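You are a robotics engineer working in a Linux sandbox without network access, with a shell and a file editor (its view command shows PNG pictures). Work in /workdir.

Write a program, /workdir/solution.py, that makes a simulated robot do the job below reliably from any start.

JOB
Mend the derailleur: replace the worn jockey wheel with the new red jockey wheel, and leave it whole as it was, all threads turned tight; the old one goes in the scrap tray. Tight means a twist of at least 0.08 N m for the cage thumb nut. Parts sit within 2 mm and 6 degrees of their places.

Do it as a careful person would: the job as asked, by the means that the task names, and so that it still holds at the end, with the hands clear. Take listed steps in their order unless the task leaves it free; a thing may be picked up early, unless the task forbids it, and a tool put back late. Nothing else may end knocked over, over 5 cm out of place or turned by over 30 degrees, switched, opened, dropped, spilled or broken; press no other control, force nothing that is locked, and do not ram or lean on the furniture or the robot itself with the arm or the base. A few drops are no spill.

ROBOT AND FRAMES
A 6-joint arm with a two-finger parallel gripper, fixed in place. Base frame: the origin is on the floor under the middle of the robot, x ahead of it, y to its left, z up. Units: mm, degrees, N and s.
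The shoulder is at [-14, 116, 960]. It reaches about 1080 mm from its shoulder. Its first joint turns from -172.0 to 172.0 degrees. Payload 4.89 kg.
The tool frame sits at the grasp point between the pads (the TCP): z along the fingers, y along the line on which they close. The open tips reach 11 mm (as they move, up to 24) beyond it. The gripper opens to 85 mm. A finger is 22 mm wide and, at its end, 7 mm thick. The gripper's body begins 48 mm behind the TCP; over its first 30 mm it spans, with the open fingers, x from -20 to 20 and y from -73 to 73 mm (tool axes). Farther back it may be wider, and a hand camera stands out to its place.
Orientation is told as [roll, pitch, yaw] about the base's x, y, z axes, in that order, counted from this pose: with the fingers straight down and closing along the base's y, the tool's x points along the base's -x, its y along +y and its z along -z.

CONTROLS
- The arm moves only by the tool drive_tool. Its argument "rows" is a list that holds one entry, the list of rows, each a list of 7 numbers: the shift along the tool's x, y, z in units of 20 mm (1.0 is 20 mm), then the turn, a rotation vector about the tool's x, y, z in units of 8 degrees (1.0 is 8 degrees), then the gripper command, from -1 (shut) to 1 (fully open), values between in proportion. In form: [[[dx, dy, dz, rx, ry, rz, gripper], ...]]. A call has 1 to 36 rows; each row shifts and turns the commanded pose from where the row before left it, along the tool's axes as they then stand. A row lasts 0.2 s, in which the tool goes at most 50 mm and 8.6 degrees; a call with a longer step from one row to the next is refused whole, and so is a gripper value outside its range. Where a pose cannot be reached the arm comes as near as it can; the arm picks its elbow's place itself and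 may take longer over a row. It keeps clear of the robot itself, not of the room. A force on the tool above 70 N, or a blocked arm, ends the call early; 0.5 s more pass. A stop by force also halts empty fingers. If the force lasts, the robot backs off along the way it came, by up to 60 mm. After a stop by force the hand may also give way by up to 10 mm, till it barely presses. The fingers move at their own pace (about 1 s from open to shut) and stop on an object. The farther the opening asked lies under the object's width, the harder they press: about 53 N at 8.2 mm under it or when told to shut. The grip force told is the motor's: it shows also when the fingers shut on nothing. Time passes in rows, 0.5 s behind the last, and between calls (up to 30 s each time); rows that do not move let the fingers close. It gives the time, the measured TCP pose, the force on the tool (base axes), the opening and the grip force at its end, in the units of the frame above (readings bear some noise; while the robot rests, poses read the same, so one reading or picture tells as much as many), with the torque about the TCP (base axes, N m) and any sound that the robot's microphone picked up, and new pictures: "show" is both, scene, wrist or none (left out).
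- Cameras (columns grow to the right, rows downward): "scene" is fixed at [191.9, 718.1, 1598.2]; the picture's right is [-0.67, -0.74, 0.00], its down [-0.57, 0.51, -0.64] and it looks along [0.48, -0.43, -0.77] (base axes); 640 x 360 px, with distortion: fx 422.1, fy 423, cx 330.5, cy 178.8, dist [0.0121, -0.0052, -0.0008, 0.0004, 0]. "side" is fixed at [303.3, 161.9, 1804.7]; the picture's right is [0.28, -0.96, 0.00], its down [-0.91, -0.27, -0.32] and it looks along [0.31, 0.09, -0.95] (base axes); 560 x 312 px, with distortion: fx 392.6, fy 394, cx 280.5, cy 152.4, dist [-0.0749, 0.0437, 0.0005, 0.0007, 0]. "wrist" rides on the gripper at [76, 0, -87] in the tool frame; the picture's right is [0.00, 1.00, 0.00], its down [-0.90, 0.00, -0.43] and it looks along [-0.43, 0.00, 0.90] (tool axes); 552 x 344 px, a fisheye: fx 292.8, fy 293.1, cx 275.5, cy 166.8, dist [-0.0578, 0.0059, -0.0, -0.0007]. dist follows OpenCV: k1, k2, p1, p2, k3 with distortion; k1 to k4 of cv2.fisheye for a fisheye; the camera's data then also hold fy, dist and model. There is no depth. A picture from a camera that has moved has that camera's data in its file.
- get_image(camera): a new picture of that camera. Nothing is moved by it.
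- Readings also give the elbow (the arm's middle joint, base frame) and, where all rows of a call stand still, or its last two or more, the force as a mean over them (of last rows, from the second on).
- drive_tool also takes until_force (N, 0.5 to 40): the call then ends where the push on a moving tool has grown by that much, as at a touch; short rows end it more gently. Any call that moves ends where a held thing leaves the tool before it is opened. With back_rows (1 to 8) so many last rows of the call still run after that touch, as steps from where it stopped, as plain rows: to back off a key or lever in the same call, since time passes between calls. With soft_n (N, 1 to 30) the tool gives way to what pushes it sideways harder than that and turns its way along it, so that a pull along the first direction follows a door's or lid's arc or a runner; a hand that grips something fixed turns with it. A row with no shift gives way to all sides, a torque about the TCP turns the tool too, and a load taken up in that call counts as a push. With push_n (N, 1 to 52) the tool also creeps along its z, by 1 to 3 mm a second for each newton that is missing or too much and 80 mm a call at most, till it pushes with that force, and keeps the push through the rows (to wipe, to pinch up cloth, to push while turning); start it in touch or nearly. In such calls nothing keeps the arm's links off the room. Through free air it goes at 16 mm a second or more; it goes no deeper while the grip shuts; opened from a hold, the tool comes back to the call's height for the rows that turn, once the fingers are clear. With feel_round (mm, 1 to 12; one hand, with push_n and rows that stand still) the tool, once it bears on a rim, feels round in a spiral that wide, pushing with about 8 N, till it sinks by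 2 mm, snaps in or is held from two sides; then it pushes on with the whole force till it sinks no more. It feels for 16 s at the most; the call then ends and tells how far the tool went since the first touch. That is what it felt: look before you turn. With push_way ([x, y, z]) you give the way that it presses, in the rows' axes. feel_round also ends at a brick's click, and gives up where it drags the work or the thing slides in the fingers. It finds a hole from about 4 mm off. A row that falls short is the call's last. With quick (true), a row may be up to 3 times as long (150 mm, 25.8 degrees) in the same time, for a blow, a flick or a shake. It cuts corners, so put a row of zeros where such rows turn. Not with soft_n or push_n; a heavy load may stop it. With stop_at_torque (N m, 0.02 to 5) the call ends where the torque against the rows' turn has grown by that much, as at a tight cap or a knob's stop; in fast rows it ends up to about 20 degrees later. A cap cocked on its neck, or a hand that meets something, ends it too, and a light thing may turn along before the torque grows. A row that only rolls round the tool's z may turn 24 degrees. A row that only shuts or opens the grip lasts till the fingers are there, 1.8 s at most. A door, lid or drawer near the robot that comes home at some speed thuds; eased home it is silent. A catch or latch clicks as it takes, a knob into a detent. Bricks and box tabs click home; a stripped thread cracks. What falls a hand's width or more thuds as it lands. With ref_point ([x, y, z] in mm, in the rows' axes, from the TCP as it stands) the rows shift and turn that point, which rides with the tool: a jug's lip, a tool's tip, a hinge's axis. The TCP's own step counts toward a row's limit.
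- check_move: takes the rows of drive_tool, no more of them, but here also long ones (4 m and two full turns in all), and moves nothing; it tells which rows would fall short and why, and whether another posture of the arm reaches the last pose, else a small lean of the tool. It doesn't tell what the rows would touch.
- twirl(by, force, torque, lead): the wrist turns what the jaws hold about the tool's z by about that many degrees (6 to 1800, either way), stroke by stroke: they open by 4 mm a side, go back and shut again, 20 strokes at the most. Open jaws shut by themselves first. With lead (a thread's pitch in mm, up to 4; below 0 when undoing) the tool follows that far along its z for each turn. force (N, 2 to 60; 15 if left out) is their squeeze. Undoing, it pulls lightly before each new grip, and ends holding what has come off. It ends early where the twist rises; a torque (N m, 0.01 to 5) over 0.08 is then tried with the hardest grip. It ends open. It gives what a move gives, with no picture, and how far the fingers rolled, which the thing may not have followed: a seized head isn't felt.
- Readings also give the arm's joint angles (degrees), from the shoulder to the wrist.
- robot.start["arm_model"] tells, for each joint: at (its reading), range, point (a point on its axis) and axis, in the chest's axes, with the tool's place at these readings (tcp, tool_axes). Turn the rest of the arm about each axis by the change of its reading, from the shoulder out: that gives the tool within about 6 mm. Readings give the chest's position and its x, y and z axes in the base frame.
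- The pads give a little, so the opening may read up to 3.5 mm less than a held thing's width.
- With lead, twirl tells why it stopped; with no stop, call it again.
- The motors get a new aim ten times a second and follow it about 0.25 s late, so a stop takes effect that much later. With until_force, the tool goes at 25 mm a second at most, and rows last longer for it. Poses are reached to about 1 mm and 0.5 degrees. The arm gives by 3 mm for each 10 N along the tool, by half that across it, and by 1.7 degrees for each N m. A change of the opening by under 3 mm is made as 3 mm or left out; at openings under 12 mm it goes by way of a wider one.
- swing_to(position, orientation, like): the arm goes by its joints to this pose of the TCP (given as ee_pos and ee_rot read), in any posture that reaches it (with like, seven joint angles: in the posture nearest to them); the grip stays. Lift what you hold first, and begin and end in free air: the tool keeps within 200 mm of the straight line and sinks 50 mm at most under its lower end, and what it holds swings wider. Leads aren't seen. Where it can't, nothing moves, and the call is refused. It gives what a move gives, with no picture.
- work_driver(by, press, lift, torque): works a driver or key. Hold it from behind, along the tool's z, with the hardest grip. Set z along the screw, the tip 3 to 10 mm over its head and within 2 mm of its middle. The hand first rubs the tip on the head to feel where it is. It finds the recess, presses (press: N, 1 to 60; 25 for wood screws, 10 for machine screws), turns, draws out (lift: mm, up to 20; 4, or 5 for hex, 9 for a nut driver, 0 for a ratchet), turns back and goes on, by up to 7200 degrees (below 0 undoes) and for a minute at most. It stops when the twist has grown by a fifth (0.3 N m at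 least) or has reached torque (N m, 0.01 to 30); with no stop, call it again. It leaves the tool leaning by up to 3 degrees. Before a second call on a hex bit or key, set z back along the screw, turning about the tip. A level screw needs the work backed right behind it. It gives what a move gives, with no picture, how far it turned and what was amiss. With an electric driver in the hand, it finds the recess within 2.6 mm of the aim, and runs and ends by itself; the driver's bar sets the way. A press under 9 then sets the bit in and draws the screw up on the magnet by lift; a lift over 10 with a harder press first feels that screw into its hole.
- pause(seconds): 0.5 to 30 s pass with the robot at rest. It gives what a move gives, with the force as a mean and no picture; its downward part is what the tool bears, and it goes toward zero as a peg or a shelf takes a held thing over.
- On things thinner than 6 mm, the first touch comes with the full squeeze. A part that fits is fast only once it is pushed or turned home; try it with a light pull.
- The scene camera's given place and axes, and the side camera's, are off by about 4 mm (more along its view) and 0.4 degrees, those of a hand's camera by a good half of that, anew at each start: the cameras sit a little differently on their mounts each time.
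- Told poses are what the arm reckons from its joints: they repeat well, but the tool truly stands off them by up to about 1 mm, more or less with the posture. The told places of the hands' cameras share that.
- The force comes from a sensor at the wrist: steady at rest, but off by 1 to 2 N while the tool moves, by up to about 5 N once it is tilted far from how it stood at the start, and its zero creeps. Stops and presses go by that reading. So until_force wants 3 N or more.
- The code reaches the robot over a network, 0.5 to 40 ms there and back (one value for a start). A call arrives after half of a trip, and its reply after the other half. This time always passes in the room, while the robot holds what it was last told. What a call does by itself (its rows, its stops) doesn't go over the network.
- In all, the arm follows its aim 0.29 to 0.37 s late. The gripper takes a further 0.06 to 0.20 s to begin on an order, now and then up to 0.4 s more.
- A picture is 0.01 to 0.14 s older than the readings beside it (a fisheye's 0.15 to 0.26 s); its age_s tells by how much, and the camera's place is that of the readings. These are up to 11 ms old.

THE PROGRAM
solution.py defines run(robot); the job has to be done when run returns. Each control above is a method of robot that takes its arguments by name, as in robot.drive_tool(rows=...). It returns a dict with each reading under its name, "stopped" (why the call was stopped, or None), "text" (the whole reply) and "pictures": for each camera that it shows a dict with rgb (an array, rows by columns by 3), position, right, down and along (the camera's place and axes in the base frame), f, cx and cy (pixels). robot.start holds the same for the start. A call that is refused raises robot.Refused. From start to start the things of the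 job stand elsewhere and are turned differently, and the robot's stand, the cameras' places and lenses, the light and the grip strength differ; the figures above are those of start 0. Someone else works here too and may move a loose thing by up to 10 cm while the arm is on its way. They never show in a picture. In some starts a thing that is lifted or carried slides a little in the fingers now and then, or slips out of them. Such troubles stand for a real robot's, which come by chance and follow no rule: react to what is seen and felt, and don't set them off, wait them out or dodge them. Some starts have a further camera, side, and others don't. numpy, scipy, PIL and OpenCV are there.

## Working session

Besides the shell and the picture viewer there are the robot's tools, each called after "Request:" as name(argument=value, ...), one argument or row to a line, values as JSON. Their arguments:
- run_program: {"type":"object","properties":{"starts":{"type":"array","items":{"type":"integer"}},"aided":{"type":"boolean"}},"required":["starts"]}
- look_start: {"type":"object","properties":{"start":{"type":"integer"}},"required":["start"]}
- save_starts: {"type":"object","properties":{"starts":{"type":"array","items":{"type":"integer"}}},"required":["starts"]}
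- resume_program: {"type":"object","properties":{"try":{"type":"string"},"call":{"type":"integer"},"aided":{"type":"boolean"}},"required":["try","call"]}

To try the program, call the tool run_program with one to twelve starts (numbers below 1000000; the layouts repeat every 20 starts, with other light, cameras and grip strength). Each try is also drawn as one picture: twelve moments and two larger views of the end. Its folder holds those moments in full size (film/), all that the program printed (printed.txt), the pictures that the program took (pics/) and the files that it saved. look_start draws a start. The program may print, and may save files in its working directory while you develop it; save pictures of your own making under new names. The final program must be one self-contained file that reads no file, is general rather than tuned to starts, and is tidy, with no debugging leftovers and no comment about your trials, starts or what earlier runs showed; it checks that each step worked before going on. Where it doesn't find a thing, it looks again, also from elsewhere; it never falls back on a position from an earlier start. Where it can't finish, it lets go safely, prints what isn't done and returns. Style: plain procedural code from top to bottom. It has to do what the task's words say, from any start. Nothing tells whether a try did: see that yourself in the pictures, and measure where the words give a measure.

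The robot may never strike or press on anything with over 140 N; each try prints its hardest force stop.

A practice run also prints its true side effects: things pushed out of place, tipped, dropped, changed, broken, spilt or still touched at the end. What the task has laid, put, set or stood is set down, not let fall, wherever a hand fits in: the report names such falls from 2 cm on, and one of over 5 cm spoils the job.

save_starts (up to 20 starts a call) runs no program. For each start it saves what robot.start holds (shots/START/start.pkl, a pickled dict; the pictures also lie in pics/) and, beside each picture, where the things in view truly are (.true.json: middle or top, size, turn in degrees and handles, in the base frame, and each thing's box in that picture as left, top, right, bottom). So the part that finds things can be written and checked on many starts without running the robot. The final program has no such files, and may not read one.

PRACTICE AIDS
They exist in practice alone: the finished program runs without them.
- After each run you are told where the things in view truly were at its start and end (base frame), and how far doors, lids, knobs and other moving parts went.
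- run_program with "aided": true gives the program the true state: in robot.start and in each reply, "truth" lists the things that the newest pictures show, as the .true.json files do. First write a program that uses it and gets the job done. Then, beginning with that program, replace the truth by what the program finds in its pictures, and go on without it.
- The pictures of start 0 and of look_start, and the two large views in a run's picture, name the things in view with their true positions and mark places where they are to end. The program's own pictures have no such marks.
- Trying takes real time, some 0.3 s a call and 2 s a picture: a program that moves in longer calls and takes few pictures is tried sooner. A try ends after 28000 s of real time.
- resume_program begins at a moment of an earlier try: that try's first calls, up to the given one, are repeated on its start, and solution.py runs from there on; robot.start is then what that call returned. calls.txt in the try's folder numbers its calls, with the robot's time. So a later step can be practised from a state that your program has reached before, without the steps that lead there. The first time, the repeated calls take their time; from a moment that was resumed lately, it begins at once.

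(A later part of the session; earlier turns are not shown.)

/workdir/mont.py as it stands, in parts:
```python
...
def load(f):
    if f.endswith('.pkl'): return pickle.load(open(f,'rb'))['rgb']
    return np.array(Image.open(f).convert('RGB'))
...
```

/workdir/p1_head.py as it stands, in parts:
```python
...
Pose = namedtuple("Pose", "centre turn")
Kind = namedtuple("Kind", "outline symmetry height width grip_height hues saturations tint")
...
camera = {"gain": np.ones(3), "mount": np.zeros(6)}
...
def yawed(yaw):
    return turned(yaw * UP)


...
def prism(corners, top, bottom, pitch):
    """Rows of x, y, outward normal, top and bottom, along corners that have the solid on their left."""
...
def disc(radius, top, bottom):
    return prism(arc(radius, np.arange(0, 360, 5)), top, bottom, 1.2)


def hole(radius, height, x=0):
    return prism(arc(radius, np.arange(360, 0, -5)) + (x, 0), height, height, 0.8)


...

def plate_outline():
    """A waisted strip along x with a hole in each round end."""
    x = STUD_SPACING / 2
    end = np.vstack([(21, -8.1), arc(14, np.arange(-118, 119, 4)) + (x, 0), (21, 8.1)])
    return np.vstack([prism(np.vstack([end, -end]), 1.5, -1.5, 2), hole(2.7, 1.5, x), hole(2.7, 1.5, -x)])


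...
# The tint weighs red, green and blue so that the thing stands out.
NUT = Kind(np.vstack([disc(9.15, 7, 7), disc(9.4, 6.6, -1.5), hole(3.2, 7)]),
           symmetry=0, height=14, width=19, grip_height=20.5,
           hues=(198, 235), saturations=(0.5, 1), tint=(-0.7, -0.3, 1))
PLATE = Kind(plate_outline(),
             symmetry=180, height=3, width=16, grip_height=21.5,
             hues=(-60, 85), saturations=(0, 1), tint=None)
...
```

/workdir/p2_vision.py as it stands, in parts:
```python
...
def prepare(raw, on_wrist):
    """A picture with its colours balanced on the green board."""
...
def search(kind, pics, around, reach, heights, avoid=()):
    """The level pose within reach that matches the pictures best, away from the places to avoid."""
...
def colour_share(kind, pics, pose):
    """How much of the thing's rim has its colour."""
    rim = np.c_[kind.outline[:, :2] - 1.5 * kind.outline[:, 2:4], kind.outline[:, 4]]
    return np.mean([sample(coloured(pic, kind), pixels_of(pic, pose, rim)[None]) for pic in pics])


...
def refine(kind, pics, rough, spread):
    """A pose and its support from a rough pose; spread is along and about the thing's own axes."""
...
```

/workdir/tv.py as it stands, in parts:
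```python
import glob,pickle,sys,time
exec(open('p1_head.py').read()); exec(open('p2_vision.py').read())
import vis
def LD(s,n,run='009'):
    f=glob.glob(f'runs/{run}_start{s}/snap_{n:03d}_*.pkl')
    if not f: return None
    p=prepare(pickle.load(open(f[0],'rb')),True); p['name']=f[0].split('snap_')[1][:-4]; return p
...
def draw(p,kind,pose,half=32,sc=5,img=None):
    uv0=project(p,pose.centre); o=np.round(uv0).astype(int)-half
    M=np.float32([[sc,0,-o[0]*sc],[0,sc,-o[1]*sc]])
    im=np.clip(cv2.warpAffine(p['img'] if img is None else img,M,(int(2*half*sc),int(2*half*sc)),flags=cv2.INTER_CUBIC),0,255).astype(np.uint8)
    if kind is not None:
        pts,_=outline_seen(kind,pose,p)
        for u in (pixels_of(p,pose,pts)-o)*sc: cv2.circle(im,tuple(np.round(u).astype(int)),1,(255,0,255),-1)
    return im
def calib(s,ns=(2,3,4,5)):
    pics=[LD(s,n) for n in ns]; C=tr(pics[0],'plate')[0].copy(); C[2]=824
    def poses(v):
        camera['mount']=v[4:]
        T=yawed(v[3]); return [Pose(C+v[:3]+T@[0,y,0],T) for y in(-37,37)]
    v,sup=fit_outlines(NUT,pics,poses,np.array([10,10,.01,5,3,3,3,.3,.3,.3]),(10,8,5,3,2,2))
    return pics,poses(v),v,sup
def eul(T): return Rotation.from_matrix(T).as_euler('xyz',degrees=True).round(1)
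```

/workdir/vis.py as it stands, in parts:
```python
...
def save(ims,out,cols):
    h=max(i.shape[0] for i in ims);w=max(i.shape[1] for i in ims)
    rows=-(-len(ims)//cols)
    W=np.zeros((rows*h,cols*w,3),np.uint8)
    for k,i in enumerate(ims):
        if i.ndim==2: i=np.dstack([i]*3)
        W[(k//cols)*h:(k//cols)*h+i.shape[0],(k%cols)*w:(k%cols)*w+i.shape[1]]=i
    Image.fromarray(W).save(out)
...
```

```bash
cd /workdir && awk '/STEP fit_plate/{f=1} f' runs/010_start7/log.txt | grep -v " pic " | awk '/refine/{n++; if(n>3) next} !/refine/{n=0} {print}' | cut -c1-200 | awk 'NR<=130' | grep -v "drive  t" 
```

```text
STEP fit_plate call 149 t 634.7
     refine plate (535.0 550.2 766.4)(5.4 -0.4 89.7) sup 0.95 col 0.99
  LOCATE cage plate (535.0 550.2 766.4)(5.4 -0.4 89.7) TRUE (535 550 765) y-90.0 t0
      #156 drive {'until_force': 5} t 649.3 (538.2 550.1 796.9) (5.3 -0.3 89.7) F (0.4 -0.2 0.3) Tz 0.01 gap 28.5 0.0 
      #157 drive {'until_force': 3} t 652.0 (537.6 549.4 787.9) (5.3 -0.3 89.7) F (0.5 0.0 0.8) Tz -0.01 gap 28.5 0.0 
      #159 pause {'seconds': 2} t 656.5 (538.2 550.5 790.9) (5.0 -0.4 89.7) F (0.4 0.1 0.0) Tz -0.01 gap 9.9 0.1 
TROUBLE the cage plate is not in the fingers
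      #160 drive {'until_force': 12} t 658.6 (540.5 550.3 816.6) (5.0 -0.4 89.7) F (0.0 0.4 -0.4) Tz -0.03 gap 9.9 0.1 
STEP fit_plate call 161 t 660.1
     refine plate (534.0 550.7 765.9)(3.6 -0.7 89.6) sup 0.92 col 0.99
  LOCATE cage plate (534.0 550.7 765.9)(3.6 -0.7 89.6) TRUE (534 551 765) y-90.0 t0
      #168 drive {'until_force': 5} t 674.7 (536.7 549.8 796.7) (3.4 -0.6 89.5) F (0.6 0.1 0.7) Tz 0.0 gap 27.5 0.1 
      #169 drive {'until_force': 3} t 677.5 (535.7 550.1 787.8) (3.4 -0.6 89.5) F (0.4 0.1 0.9) Tz -0.01 gap 27.5 0.1 
      #171 drive {'until_force': 12} t 681.8 (537.0 549.6 813.1) (3.4 -0.6 89.5) F (0.8 0.3 -0.9) Tz -0.03 gap 16.0 29.2 
     refine plate (631.4 350.0 847.1)(-0.5 0.8 89.5) sup 0.72 col 0.93
  HELD cage plate (0.6 -0.2 -21.8)(-0.6 0.7 -0.1) world (631.4 350.0 847.1)(-0.5 0.8 89.5) TRUE (631 350 847) y-90.0 t4
      #176 drive {'until_force': 5} t 688.4 (630.3 349.3 855.7) (0.1 0.0 90.1) F (0.6 -0.2 0.2) Tz 0.01 gap 16.0 29.0 
      #177 drive {'until_force': 3} t 692.6 (630.5 349.4 839.4) (0.1 0.1 90.1) F (0.6 0.0 0.9) Tz 0.0 gap 16.0 29.3 stopped in row 18: the force on the tool changed by as much as was asked; the comman
  LOWER left 2.2
      #178 drive {'push_n': 4} t 696.1 (630.4 349.8 838.4) (0.2 -0.2 90.1) F (0.0 -0.5 3.4) Tz 0.02 gap 16.0 29.0 
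   PRESS (630.5 350.4 816.6)(-0.4 0.5 90.0)
      #179 drive {'push_n': 4} t 699.6 (630.5 349.4 838.1) (0.1 0.0 90.1) F (0.2 0.2 3.3) Tz -0.01 gap 16.0 28.6 
   PRESS (630.6 350.0 816.3)(-0.5 0.7 90.0)
      #181 drive {'until_force': 12} t 702.8 (630.4 349.2 862.5) (0.1 0.0 90.1) F (0.3 0.3 -0.5) Tz -0.01 gap 0.0 35.9 
      #185 drive {'until_force': 5} t 707.6 (630.0 331.6 845.1) (0.2 0.0 90.1) F (0.5 0.1 0.3) Tz 0.01 gap 0.0 35.9 
      #186 drive {'until_force': 3} t 709.8 (630.2 331.9 841.0) (0.1 0.0 90.1) F (1.3 0.1 1.1) Tz 0.02 gap 0.0 35.2 stopped in row 8: the force on the tool changed by as much as was asked; the command
      #187 drive {'push_n': 4} t 711.7 (630.3 331.9 840.9) (0.1 0.0 90.1) F (0.5 0.0 3.4) Tz 0.02 gap 0.0 35.8 
   PRESS 
      #188 drive {'until_force': 12} t 713.8 (629.8 331.9 865.5) (0.1 0.0 90.1) F (0.5 0.3 -0.6) Tz -0.02 gap 0.0 35.6 
  FEEL 816.68 diff -0.20
      #192 drive {'until_force': 5} t 718.9 (630.6 367.4 844.6) (-0.3 -0.1 89.6) F (0.1 -0.2 0.4) Tz 0.02 gap 0.0 35.9 
      #193 drive {'until_force': 3} t 720.8 (630.8 367.3 840.8) (-0.3 -0.1 89.6) F (0.6 -0.1 0.6) Tz -0.01 gap 0.0 35.5 stopped in row 7: the force on the tool changed by as much as was asked; the com
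      #194 drive {'push_n': 4} t 722.7 (630.9 367.3 840.7) (-0.3 -0.1 89.6) F (-0.2 -0.3 4.0) Tz -0.01 gap 0.0 34.7 
   PRESS 
      #195 drive {'until_force': 12} t 724.8 (630.2 367.3 865.0) (-0.3 -0.1 89.6) F (0.6 0.1 -0.3) Tz -0.01 gap 0.0 36.1 
  FEEL 816.48 diff -0.40
STEP fit_nut call 196 t 725.9
     refine nut (515.1 313.6 756.8)(4.4 -11.2 -0.4) sup 0.85 col 1.00
  LOCATE thumb nut (515.1 313.6 756.8)(4.4 -11.2 -0.4) TRUE (513 313 759) y-113.0 t0
      #203 drive {'until_force': 5} t 737.6 (507.8 311.1 792.0) (4.4 -11.1 -0.4) F (0.5 -0.3 1.2) Tz 0.04 gap 31.4 0.1 
      #204 drive {'until_force': 3} t 741.7 (510.3 312.2 778.4) (4.4 -11.1 -0.4) F (0.6 -0.2 1.3) Tz 0.04 gap 31.4 0.1 stopped in row 16: the force on the tool changed by as much as was asked; the com
      #207 drive {'until_force': 12} t 747.2 (505.5 309.9 804.9) (4.4 -11.1 -0.4) F (0.8 -0.4 -0.1) Tz 0.01 gap 17.6 25.4 
     refine nut (631.8 312.3 845.3)(0.9 9.5 0.0) sup 0.83 col 1.00
  HELD thumb nut (2.4 -0.3 -23.8)(1.0 9.5 0.1) world (631.8 312.3 845.3)(0.9 9.5 0.0) TRUE (629 312 849) y-112.0 t12
      #212 drive {'until_force': 5} t 753.3 (624.1 313.4 862.0) (-1.1 -9.6 -0.2) F (0.6 -0.4 0.4) Tz 0.04 gap 17.6 26.0 
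      #213 drive {'until_force': 3} t 756.0 (623.9 313.6 855.5) (-1.1 -9.6 -0.2) F (0.6 -0.1 1.2) Tz 0.03 gap 17.6 25.9 stopped in row 11: the force on the tool changed by as much as was asked; the co
  LOWER left 3.6
      #214 drive {'push_n': 5, 'feel_round': 3} t 770.6 (616.7 318.0 844.0) (-1.2 -9.6 0.3) F (0.2 0.2 4.9) Tz 0.03 gap 17.6 26.0 the tool went since the first touch: [-7.3, 4.6, -11.3] | stopped in r
   PRESS (623.1 317.3 821.0)(-0.2 -0.1 0.2)
      #217 twirl {'by': 1800, 'force': 20, 'lead': 0.8, 'torque': 0.15} t 776.8 (629.6 312.9 852.0) (0.0 -0.1 -0.2) F (0.0 0.4 3.6) Tz 0.0 gap 0.0 36.7 fingers rolled: 0.0 | strokes: 0 | stopped: the 
      #219 twirl {'by': 1800, 'force': 20, 'lead': 0.8, 'torque': 0.15} t 843.4 (629.7 313.2 848.0) (-0.4 0.1 -16.3) F (1.2 0.7 -0.2) Tz -0.01 gap 12.8 0.1 fingers rolled: 370.0 | strokes: 9
      #221 twirl {'by': 1800, 'force': 20, 'lead': 0.8, 'torque': 0.15} t 910.3 (630.1 312.7 845.7) (-0.3 0.2 -132.1) F (1.1 0.8 0.4) Tz 0.01 gap 12.8 0.0 fingers rolled: 671.0 | strokes: 8
      #223 twirl {'by': 1800, 'force': 20, 'lead': 0.8, 'torque': 0.15} t 984.0 (630.2 313.0 843.7) (-0.1 0.3 -129.9) F (1.3 0.7 0.3) Tz -0.01 gap 12.8 0.1 fingers rolled: 670.0 | strokes: 9
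      #225 twirl {'by': 1800, 'force': 20, 'lead': 0.8, 'torque': 0.15} t 1056.3 (630.5 313.0 844.2) (-0.3 -0.2 -15.9) F (1.2 0.7 -0.1) Tz -0.01 gap 12.8 0.1 fingers rolled: 550.0 | strokes: 8
      #227 twirl {'by': 1800, 'force': 20, 'lead': 0.8, 'torque': 0.15} t 1127.7 (630.1 312.8 844.0) (-0.1 0.0 -134.2) F (0.9 0.4 0.1) Tz -0.01 gap 12.8 0.0 fingers rolled: 670.0 | strokes: 9
TROUBLE a thumb nut does not come tight
      #228 drive {'until_force': 12} t 1129.8 (629.9 312.7 869.0) (-0.1 0.0 -134.2) F (1.1 0.7 -0.7) Tz -0.02 gap 28.8 0.2 
STEP fit_nut call 229 t 1131.0
     refine nut (587.7 307.5 771.7)(14.3 -29.1 -3.7) sup 0.43 col 0.97
     refine nut (584.1 304.8 769.0)(-10.9 17.0 -1.6) sup 0.50 col 1.00
     refine nut (584.0 304.6 769.1)(-12.8 12.4 -1.4) sup 0.49 col 1.00
     refine nut (584.9 301.0 767.6)(-34.3 7.2 -2.2) sup 0.47 col 0.98
     refine nut (584.6 303.7 766.6)(-13.8 11.8 -1.4) sup 0.48 col 0.94
     refine nut (583.7 305.0 769.6)(-10.7 20.6 -2.0) sup 0.51 col 1.00
     refine nut (507.5 398.4 789.3)(21.6 8.8 1.7) sup 0.32 col 0.56
```

```bash
cd /workdir && sed -n '/STEP take_off_nut call 20/,/STEP take_off_nut call 46/p' runs/010_start7/log.txt | grep "#" | cut -c1-220 | sed -n 7,24p
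```

```text
      #27 drive  t 42.8 (629.6 313.0 868.9) (0.1 -0.2 0.0) F (1.1 0.5 0.0) Tz 0.03 gap 30.4 0.0 
      #28 drive {'until_force': 5} t 44.1 (629.8 312.9 856.3) (0.1 -0.1 0.0) F (0.2 0.2 1.0) Tz 0.02 gap 30.4 0.0 
      #29 drive {'until_force': 3} t 47.2 (630.1 313.1 844.5) (0.1 -0.2 0.0) F (0.4 0.3 0.7) Tz 0.02 gap 30.4 0.0 
      #30 drive  t 48.4 (630.1 313.1 844.6) (0.1 -0.2 0.0) F (0.2 0.3 0.6) Tz 0.03 gap 30.4 0.0 
      #31 twirl {'by': -1800, 'force': 30, 'lead': -0.8} t 113.0 (630.2 313.2 847.0) (0.4 -0.5 170.6) F (0.2 0.3 -0.1) Tz 0.02 gap 28.8 0.1 fingers rolled: -711.0 | strokes: 6
      #32 drive  t 118.3 (629.8 313.2 847.1) (-0.1 0.1 -0.2) F (0.5 0.5 -0.6) Tz 0.0 gap 28.8 0.0 
      #33 twirl {'by': -1800, 'force': 30, 'lead': -0.8} t 188.4 (629.7 313.1 849.5) (-0.9 0.1 169.6) F (0.4 0.2 -0.3) Tz 0.01 gap 28.2 0.0 fingers rolled: -890.0 | strokes: 6
      #34 drive  t 193.7 (629.9 313.0 847.2) (0.0 -0.2 -0.1) F (0.2 -0.2 0.0) Tz 0.02 gap 31.4 0.0 
      #35 twirl {'by': -1800, 'force': 30, 'lead': -0.8} t 247.8 (629.9 313.5 854.6) (-0.3 -0.2 169.5) F (-0.1 0.1 -0.6) Tz -0.02 gap 17.6 45.3 fingers rolled: -710.0 | strokes: 5 | stopped: it has come off its thread an
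      #36 drive  t 249.4 (629.9 313.5 854.5) (-0.3 -0.2 169.5) F (-0.0 0.2 -0.4) Tz -0.02 gap 17.6 23.4 
      #37 drive {'until_force': 12} t 250.9 (630.0 313.6 868.9) (-0.3 -0.2 169.5) F (0.2 0.4 -0.8) Tz -0.01 gap 17.6 23.5 
      #38 drive  t 252.0 (629.9 313.5 868.7) (-0.3 -0.2 169.5) F (0.3 0.2 -0.8) Tz -0.01 gap 17.6 23.6 
      #39 drive  t 257.3 (515.9 312.3 868.7) (0.1 0.1 0.0) F (0.5 0.3 -0.2) Tz 0.0 gap 17.6 23.5 
      #40 pic 11
      #41 drive  t 260.1 (513.4 313.1 868.8) (0.1 0.1 0.1) F (0.7 0.0 0.0) Tz 0.01 gap 17.6 23.6 
      #42 drive {'until_force': 5} t 264.2 (513.3 313.5 789.4) (0.1 0.1 0.1) F (0.3 0.4 0.2) Tz 0.01 gap 17.6 23.5 
      #43 drive {'until_force': 3} t 267.6 (513.7 313.4 779.5) (0.1 0.1 0.1) F (0.3 0.4 0.8) Tz 0.03 gap 17.6 23.6 stopped in row 14: the force on the tool changed by as much as was asked; the commanded pose now lies on 
      #44 drive  t 269.0 (513.7 313.5 779.5) (0.1 0.1 0.1) F (0.3 0.4 0.7) Tz 0.04 gap 28.8 0.1 
```

```bash
cd /workdir
cat >> tv.py <<'E'
def SN(run,n):
    p=prepare(pickle.load(open(f'runs/{run}/snap_{n:03d}_.pkl','rb')),True); return p
E
grep -n "pic \|LOCATE\|HELD" runs/010_start7/log.txt | awk '{ if ($0 ~ /pic/) printf "%s ", $NF; else print $2,$3,$4 }' | head -24
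cat > t6.py <<'E'
exec(open('tv.py').read())
R='010_start7'
camera['mount']=SN(R,20)['mount']
ims=[]
for n,c in ((9,(630.2,312.8,823.9)),(10,(630.2,312.8,823.9)),(11,(516.1,312.3,848.3)),(46,(513.7,313.4,759)),(47,(513.7,313.4,759))):
    p=SN(R,n); ims+= [draw(p,None,Pose(np.array(c),np.eye(3)),30,4.5)]
for n,c in ((9,(630.2,312.8,823.9)),(10,(630.2,312.8,823.9)),(11,(516.1,312.3,848.3)),(46,(513.7,313.4,759)),(47,(513.7,313.4,759))):
    p=SN(R,n); ims+= [draw(p,NUT,Pose(np.array(c),np.eye(3)),30,4.5)]
vis.save(ims,'v/a.png',5)
E
python3 t6.py
```

```text
1 2 3 4 5 6 7 8 9 10 LOCATE thumb nut
11 HELD thumb nut
12 13 14 LOCATE thumb nut
15 HELD thumb nut
16 17 LOCATE plate's rests
18 19 LOCATE cage plate
20 HELD cage plate
21 22 LOCATE scrap tray
23 24 LOCATE worn wheel
25 26 LOCATE scrap tray
27 HELD worn wheel
28 29 LOCATE worn wheel
30 31 LOCATE new wheel
32 HELD new wheel
33 34 LOCATE new wheel
35 36 LOCATE cage plate
37 38 LOCATE cage plate
39 HELD cage plate
40 41 LOCATE thumb nut
42 HELD thumb nut
43 44 45 46 47 48 49 50 51 52 53 54 55 56 57 58 59 60 61 62 63 64 65 66 67 68 69 70 71 72 73 74 75 76 77 78 79 80 81 82 83 84 85 86 87 88 89 90 91 92 93 94 95 96 97 98 99 100 101 102 103 104 105 106 107 108 109 110 111 112 113 114 115 116 117 118 119 120 121 122 123 124 125 126 127 128 129 130 131 132 133 134 135 136 137 138 139 140 141 142 143 144 145 146 147 148 149 150 151 152 153 154 155 156 157 158 159 160 161 162 163 164 165 166 167 168 169 170 171 172 
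```

```bash
cd /workdir && cat > t6.py <<'E'
exec(open('tv.py').read())
R='010_start7'
camera['mount']=SN(R,20)['mount']
ims=[]
L=((9,(630.2,312.8,823.9)),(10,(630.2,312.8,823.9)),(11,(516.1,312.3,848.3)),(40,(513.7,313.4,759)),(43,(585,306,775)))
for k in (None,NUT):
    for n,c in L: ims+= [draw(SN(R,n),k,Pose(np.array(c),np.eye(3)),30,4.5)]
vis.save(ims,'v/a.png',5)
ims=[]
for n,c in ((35,(535,550.2,765.3)),(36,(535,550.2,765.3)),(39,(631.4,350.0,847.1))):
    ims+=[draw(SN(R,n),PLATE,Pose(np.array(c),yawed(89.7)),110,2)]
vis.save(ims,'v/b.png',3)
E
python3 t6.py
```

```text
(no output)
```

View /workdir/v/a.png

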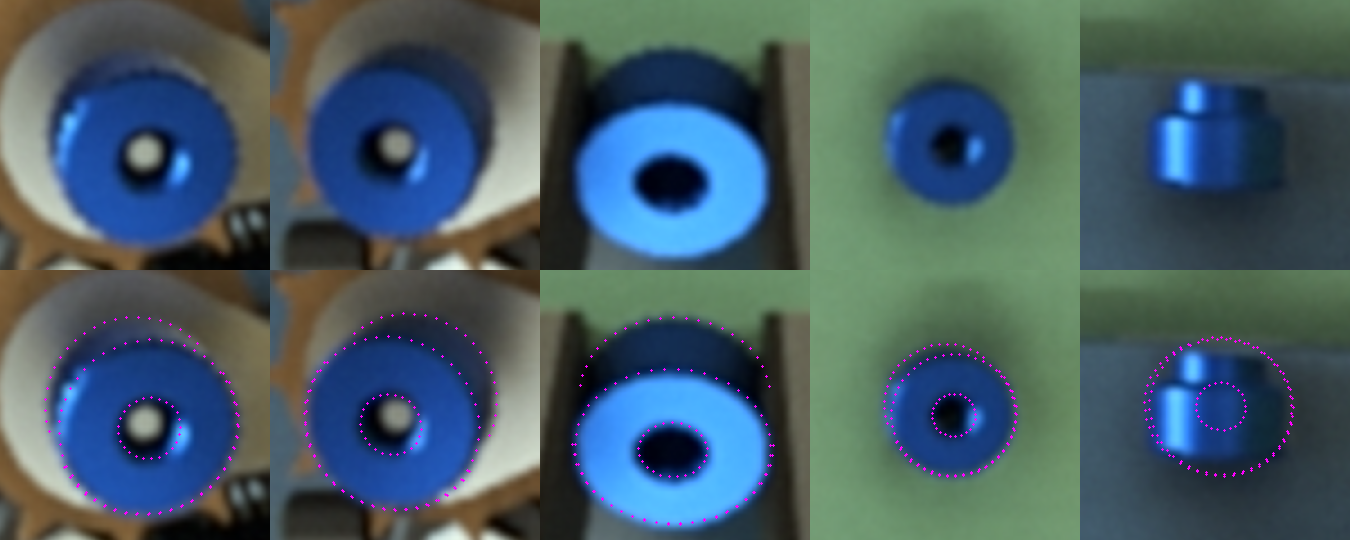

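View /workdir/v/b.png

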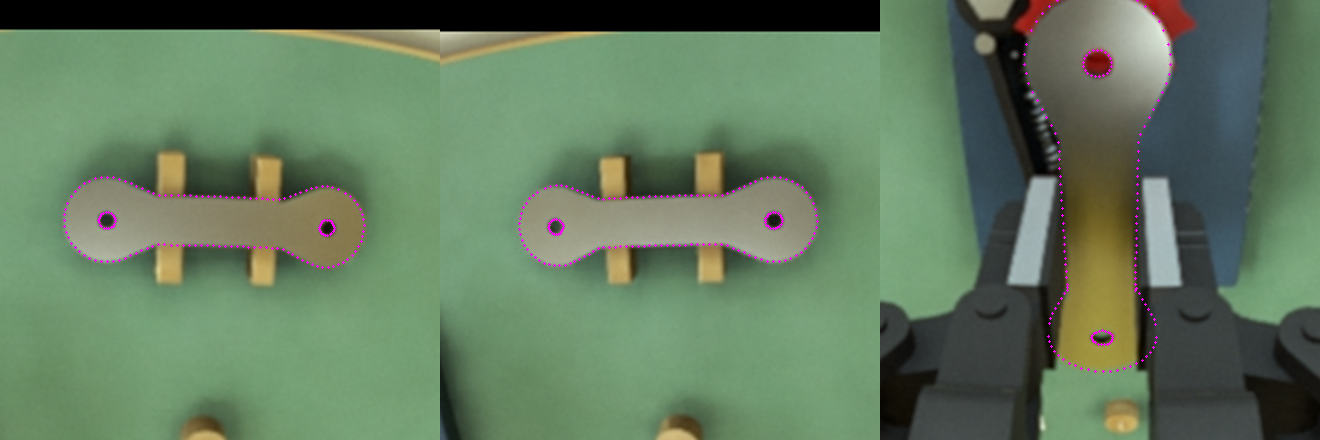

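```bash
cd /workdir && cat > t7.py <<'E'
exec(open('tv.py').read())
D=[]
for s in (1,2,3,4,5,6,10,15):
    pics,poses,v,sup=calib(s); o=''
    for n in range(7,38):
        p=LD(s,n)
        if p is None or 'held' not in p['name']: continue
        nm={'nut':'nut','pla':'plate','wor':'worn','red':'red j'}[p['name'][4:7]]
        ts=[t for t in p['truth'] if nm in t['name']]
        t=min(ts,key=lambda t:np.linalg.norm(np.array(t['centre'])-p['ee_pos'])); d=np.array(t['centre'])-p['ee_pos']
        o+=f" {n}{nm[0]}({d[0]:.0f},{d[1]:.0f},{d[2]:.0f},t{t['tilt']})"
        if nm=='nut': D.append((v[4:],p,np.array(t['centre'])+[v[0],v[1],0]))
    print(s,o.replace('-0,','0,'))
pickle.dump(D,open('v/nutheld.pkl','wb'))
E
python3 t7.py
cat > t8.py <<'E'
exec(open('tv.py').read())
D=pickle.load(open('v/nutheld.pkl','rb'))
def test(rt,rw,zb,rb):
    K=NUT._replace(outline=np.vstack([disc(rt,7,7),disc(rw,6.6,zb),hole(rb,7)])); E=[]
    for m,p,c in D[::2]:
        camera['mount']=m
        q,s=refine(K,[p],Pose(c,np.eye(3)),[3,3,3,5,10,8]); E.append([*(q.centre-c),*eul(q.turn)[:2],s])
    E=np.array(E); print(rt,rw,zb,rb,'mean',E.mean(0).round(2),'sd',E.std(0).round(2))
for a in ((9.15,9.4,-1.5,3.2),(9.05,9.2,-1.5,3.2),(9.15,9.2,-1.5,3.2),(9.05,9.2,-2,3.3),(9.0,9.1,-2,3.3)): test(*a)
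E
python3 t8.py
```

```text
1  8n(0,0,-22,t1) 9n(0,-1,-22,t1) 11n(1,0,-24,t1) 12n(1,0,-24,t1) 14p(0,0,-22,t0) 15p(0,0,-21,t0) 16p(1,0,-21,t0) 18w(-1,0,-18,t0) 19w(-1,0,-18,t0) 24r(-1,0,-18,t0) 25r(-2,0,-18,t0) 28p(0,0,-21,t0) 29p(0,-1,-21,t0) 32n(0,-1,-21,t0) 33n(0,-1,-21,t0) 36n(0,0,-20,t0) 37n(0,-1,-21,t0)
2  8n(0,0,-23,t1) 9n(1,0,-24,t1) 11n(0,1,-20,t1) 12n(1,0,-20,t1) 14p(0,0,-22,t0) 15p(0,0,-21,t0)
3  8n(0,0,-20,t1) 9n(0,0,-20,t1) 11n(0,0,-20,t1) 12n(0,0,-20,t1) 14p(0,1,-21,t0) 15p(0,1,-22,t0) 16p(0,1,-21,t0) 18w(0,0,-18,t0) 19w(0,0,-18,t0) 24r(-1,0,-17,t0) 25r(-1,0,-16,t0) 28p(0,0,-23,t0) 29p(0,-1,-23,t0) 32n(0,0,-21,t0) 33n(0,0,-21,t0) 36n(0,0,-21,t0) 37n(0,0,-21,t0)
4  8n(-1,0,-25,t1) 9n(0,0,-24,t1) 11n(0,0,-22,t0) 12n(0,0,-22,t0) 14p(0,0,-22,t0) 15p(0,1,-21,t0) 16p(0,0,-21,t0) 18w(0,0,-18,t0) 19w(-1,0,-18,t0) 24r(-1,-1,-17,t0) 25r(-1,0,-18,t0) 28p(0,1,-20,t0) 29p(0,1,-21,t0) 32n(0,0,-21,t0) 33n(0,0,-21,t0) 36n(0,-1,-20,t0) 37n(1,0,-21,t0)
5  8n(0,0,-24,t1) 9n(0,0,-24,t1) 11n(0,1,-20,t0) 12n(-1,0,-20,t0) 14p(0,0,-22,t0) 15p(0,0,-21,t0)
6  8n(0,-1,-23,t1) 9n(0,0,-22,t1) 11n(0,0,-20,t1) 12n(0,0,-20,t1) 14p(0,0,-21,t0) 15p(0,0,-21,t0) 16p(1,0,-21,t0) 18w(-1,0,-18,t0) 19w(-1,-1,-18,t0) 24r(-1,-1,-18,t0) 25r(-1,0,-18,t0) 28p(0,0,-23,t0) 29p(1,1,-23,t1) 32n(2,-1,-21,t0) 33n(1,0,-21,t0) 36n(0,0,-21,t0) 37n(0,0,-21,t0)
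10  8n(1,-1,-22,t1) 9n(1,-1,-22,t1) 11n(0,0,-22,t1)
15  8n(1,-1,-22,t1) 9n(1,-1,-22,t1) 11n(0,-1,-19,t0) 12n(1,0,-19,t0) 14p(0,0,-20,t0) 15p(0,0,-21,t0) 16p(0,0,-22,t0) 18w(1,-1,-18,t0) 19w(0,-1,-18,t0) 24r(0,0,-18,t0) 25r(-1,-1,-18,t0) 28p(0,0,-20,t0) 29p(0,0,-21,t0) 32n(0,0,-21,t1) 33n(1,0,-20,t1) 36n(-1,0,-22,t0) 37n(-1,0,-21,t0)
9.15 9.4 -1.5 3.2 mean [ 1.88  0.38 -2.09 -0.02 -0.28  0.92] sd [1.04 0.33 1.07 0.63 1.18 0.04]
9.05 9.2 -1.5 3.2 mean [ 1.01  0.4  -0.86  0.03 -0.48  0.92] sd [1.   0.33 1.03 0.56 1.15 0.03]
9.15 9.2 -1.5 3.2 mean [ 1.27  0.39 -1.26  0.05  0.01  0.93] sd [0.98 0.32 1.02 0.6  1.14 0.03]
9.05 9.2 -2 3.3 mean [ 1.42  0.39 -1.31  0.05 -0.91  0.92] sd [1.01 0.32 1.03 0.62 1.25 0.04]
9.0 9.1 -2 3.3 mean [ 0.94  0.4  -0.65  0.03 -0.94  0.93] sd [1.02 0.32 1.01 0.54 1.28 0.04]
```

```bash
cd /workdir && python3 - <<'E'
s=open('p1_head.py').read()
s=s.replace('''def plate_outline():''','''def lying_nut_outline():
    """A nut on its side, its head towards x: the edges of its faces stand on circles."""
    half = np.array([(-7, -6), (-2, -6), (-2, -9.1), (7, -9.1)])
    outline = prism(np.vstack([half, half[::-1] * (1, -1)]), 0, 0, 1)
    radius = np.where(outline[:, 0] < -2.1, 6, 9.1)
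    rise = np.sqrt(np.maximum(radius ** 2 - outline[:, 1] ** 2, 0))
    return np.c_[outline[:, :4], rise, -rise]


def plate_outline():''')
s=s.replace('''NUT = Kind(np.vstack([disc(9.15, 7, 7), disc(9.4, 6.6, -1.5), hole(3.2, 7)]),''','''NUT = Kind(np.vstack([disc(9, 7, 7), disc(9.1, 6.6, -1.7), hole(3.2, 7)]),''')
s=s.replace('''PLATE = Kind(''','''LYING_NUT = NUT._replace(outline=lying_nut_outline(), symmetry=360, height=19)
UPTURNED_NUT = NUT._replace(outline=np.vstack([disc(9.1, 1.7, -6.6), disc(6, 7, 7), hole(3.2, 7)]))
PLATE = Kind(''')
open('p1_head.py','w').write(s)
E
cat > t9.py <<'E'
exec(open('tv.py').read())
R='010_start7'
camera['mount']=SN(R,20)['mount']
ims=[]
for ns,g in (((43,44),(585,306,775)),((47,48),(585,306,775)),((40,41),(514,313,759)),((9,10),(630,313,824))):
    ps=[SN(R,n) for n in ns]
    for k in (NUT,LYING_NUT,UPTURNED_NUT):
        t=time.time(); q=search(k,ps,np.array(g,float),40,752+k.height/2+np.arange(-12,80,6),[np.array([514,387,0.])])
        r,s=refine(k,ps,q,[4,4,4,.01,.01,10]); print(ns,r.centre.round(1),eul(r.turn),round(s,2),round(colour_share(k,ps,r),2),round(time.time()-t,1))
        if k is LYING_NUT and ns[0]>42: ims+=[draw(p,k,r,25,6) for p in ps]
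vis.save(ims,'v/a.png',4)
E
python3 t9.py
```

```text
(43, 44) [585.7 306.4 769.5] [-0.  0.  0.] 0.43 0.96 0.2
(43, 44) [584.5 306.7 776.6] [-0.   0.  -0.5] 0.72 0.96 1.2
(43, 44) [584.8 304.1 768. ] [ 0. -0.  0.] 0.34 0.95 0.2
(47, 48) [585.4 305.8 768.4] [-0.  0. -0.] 0.42 1.0 0.2
(47, 48) [589.3 302.4 764. ] [  0.    0.  101.8] 0.46 0.86 1.2
(47, 48) [588.2 303.2 766.8] [ 0.  0. -0.] 0.29 0.94 0.2
(40, 41) [513.7 313.2 757.9] [ 0. -0. -0.] 0.8 1.0 0.2
(40, 41) [514.4 313.2 763. ] [  -0.    -0.  -174.8] 0.64 0.93 1.1
(40, 41) [513.8 313.1 764. ] [ 0. -0.  0.] 0.5 1.0 0.2
(9, 10) [630.3 312.7 823.7] [ 0. -0. -0.] 0.85 1.0 0.2
(9, 10) [630.7 312.6 829.2] [  0.    0.  169.9] 0.52 0.89 1.1
(9, 10) [630.4 312.8 828.7] [ 0. -0.  0.] 0.45 0.95 0.2
```

View /workdir/v/a.png

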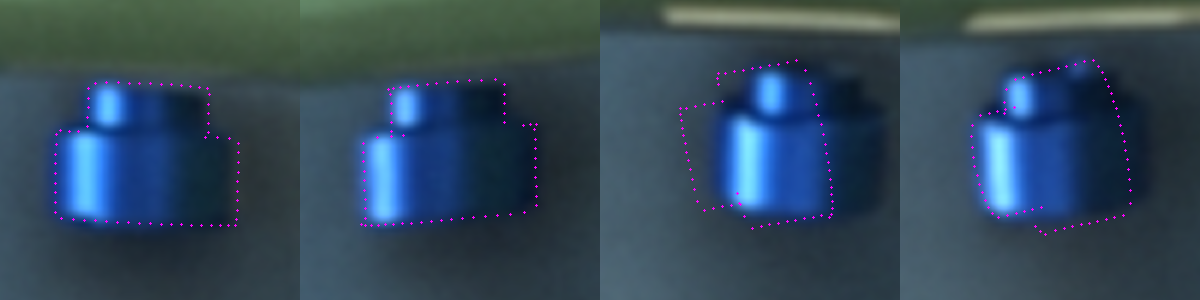

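```bash
cd /workdir && cat > t9.py <<'E'
exec(open('tv.py').read())
R='010_start7'
camera['mount']=SN(R,20)['mount']
_t=tinted
def tinted(pic,kind):
    if kind.tint=='ratio':
        r,g,b=cv2.split(pic['img']); return np.maximum(200*(b-r)/(b+r+15),0)
    return _t(pic,kind)
ims=[]
for ns,g in (((43,44),(585,306,775)),((47,48),(585,306,775)),((51,52),(585,306,775)),((55,56),(585,306,775)),((59,60),(585,306,775)),((40,41),(514,313,759)),((9,10),(630,313,824))):
    ps=[SN(R,n) for n in ns]
    for k in (LYING_NUT._replace(tint=None),LYING_NUT._replace(tint='ratio')):
        t=time.time(); q=search(k,ps,np.array(g,float),40,752+k.height/2+np.arange(-12,80,6),[np.array([514,387,0.])])
        r,s=refine(k,ps,q,[4,4,4,.01,.01,10]); print(ns,k.tint,r.centre.round(1),eul(r.turn),round(s,2),round(colour_share(k,ps,r),2),round(time.time()-t,1))
        if ns[0] in(47,55): ims+=[draw(p,k,r,25,6,img=None if k.tint is None else np.dstack([tinted(p,k)*1.6]*3)) for p in ps]
vis.save(ims,'v/a.png',4)
E
python3 t9.py
```

```text
(43, 44) None [584.7 306.5 773.8] [ 0.  0. -2.] 0.84 0.98 1.1
(43, 44) ratio [584.9 306.  775.9] [-0.   0.  -0.5] 0.83 0.99 1.1
(47, 48) None [592.1 304.  753.9] [  0.    0.  100.3] 0.56 0.86 1.1
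(47, 48) ratio [587.5 307.2 770.2] [ -0.   -0.  -98.8] 0.62 0.97 1.1
(51, 52) None [590.9 304.2 757.2] [ 0.   0.  98.3] 0.52 0.89 1.1
(51, 52) ratio [585.9 306.3 775.6] [  -0.    0. -105.] 0.62 0.95 1.1
(55, 56) None [584.7 307.1 774.2] [-0.   0.  -1.9] 0.66 0.86 1.1
(55, 56) ratio [585.  305.9 775. ] [-0.  -0.   0.8] 0.86 0.94 1.1
(59, 60) None [584.5 306.1 774.4] [-0.  -0.  -0.9] 0.8 1.0 1.1
(59, 60) ratio [584.6 305.6 775.5] [-0.  -0.  -0.3] 0.85 0.99 1.1
(40, 41) None [513.5 314.6 762.3] [  0.    0.  -82.5] 0.6 0.94 1.1
(40, 41) ratio [514.6 313.6 762. ] [  -0.    -0.  -163.5] 0.59 0.94 1.1
(9, 10) None [631.2 313.1 829.3] [   0.    -0.  -174.4] 0.48 0.83 1.1
(9, 10) ratio [630.9 312.5 828.3] [ -0.    0.  171.4] 0.58 0.92 1.1
```

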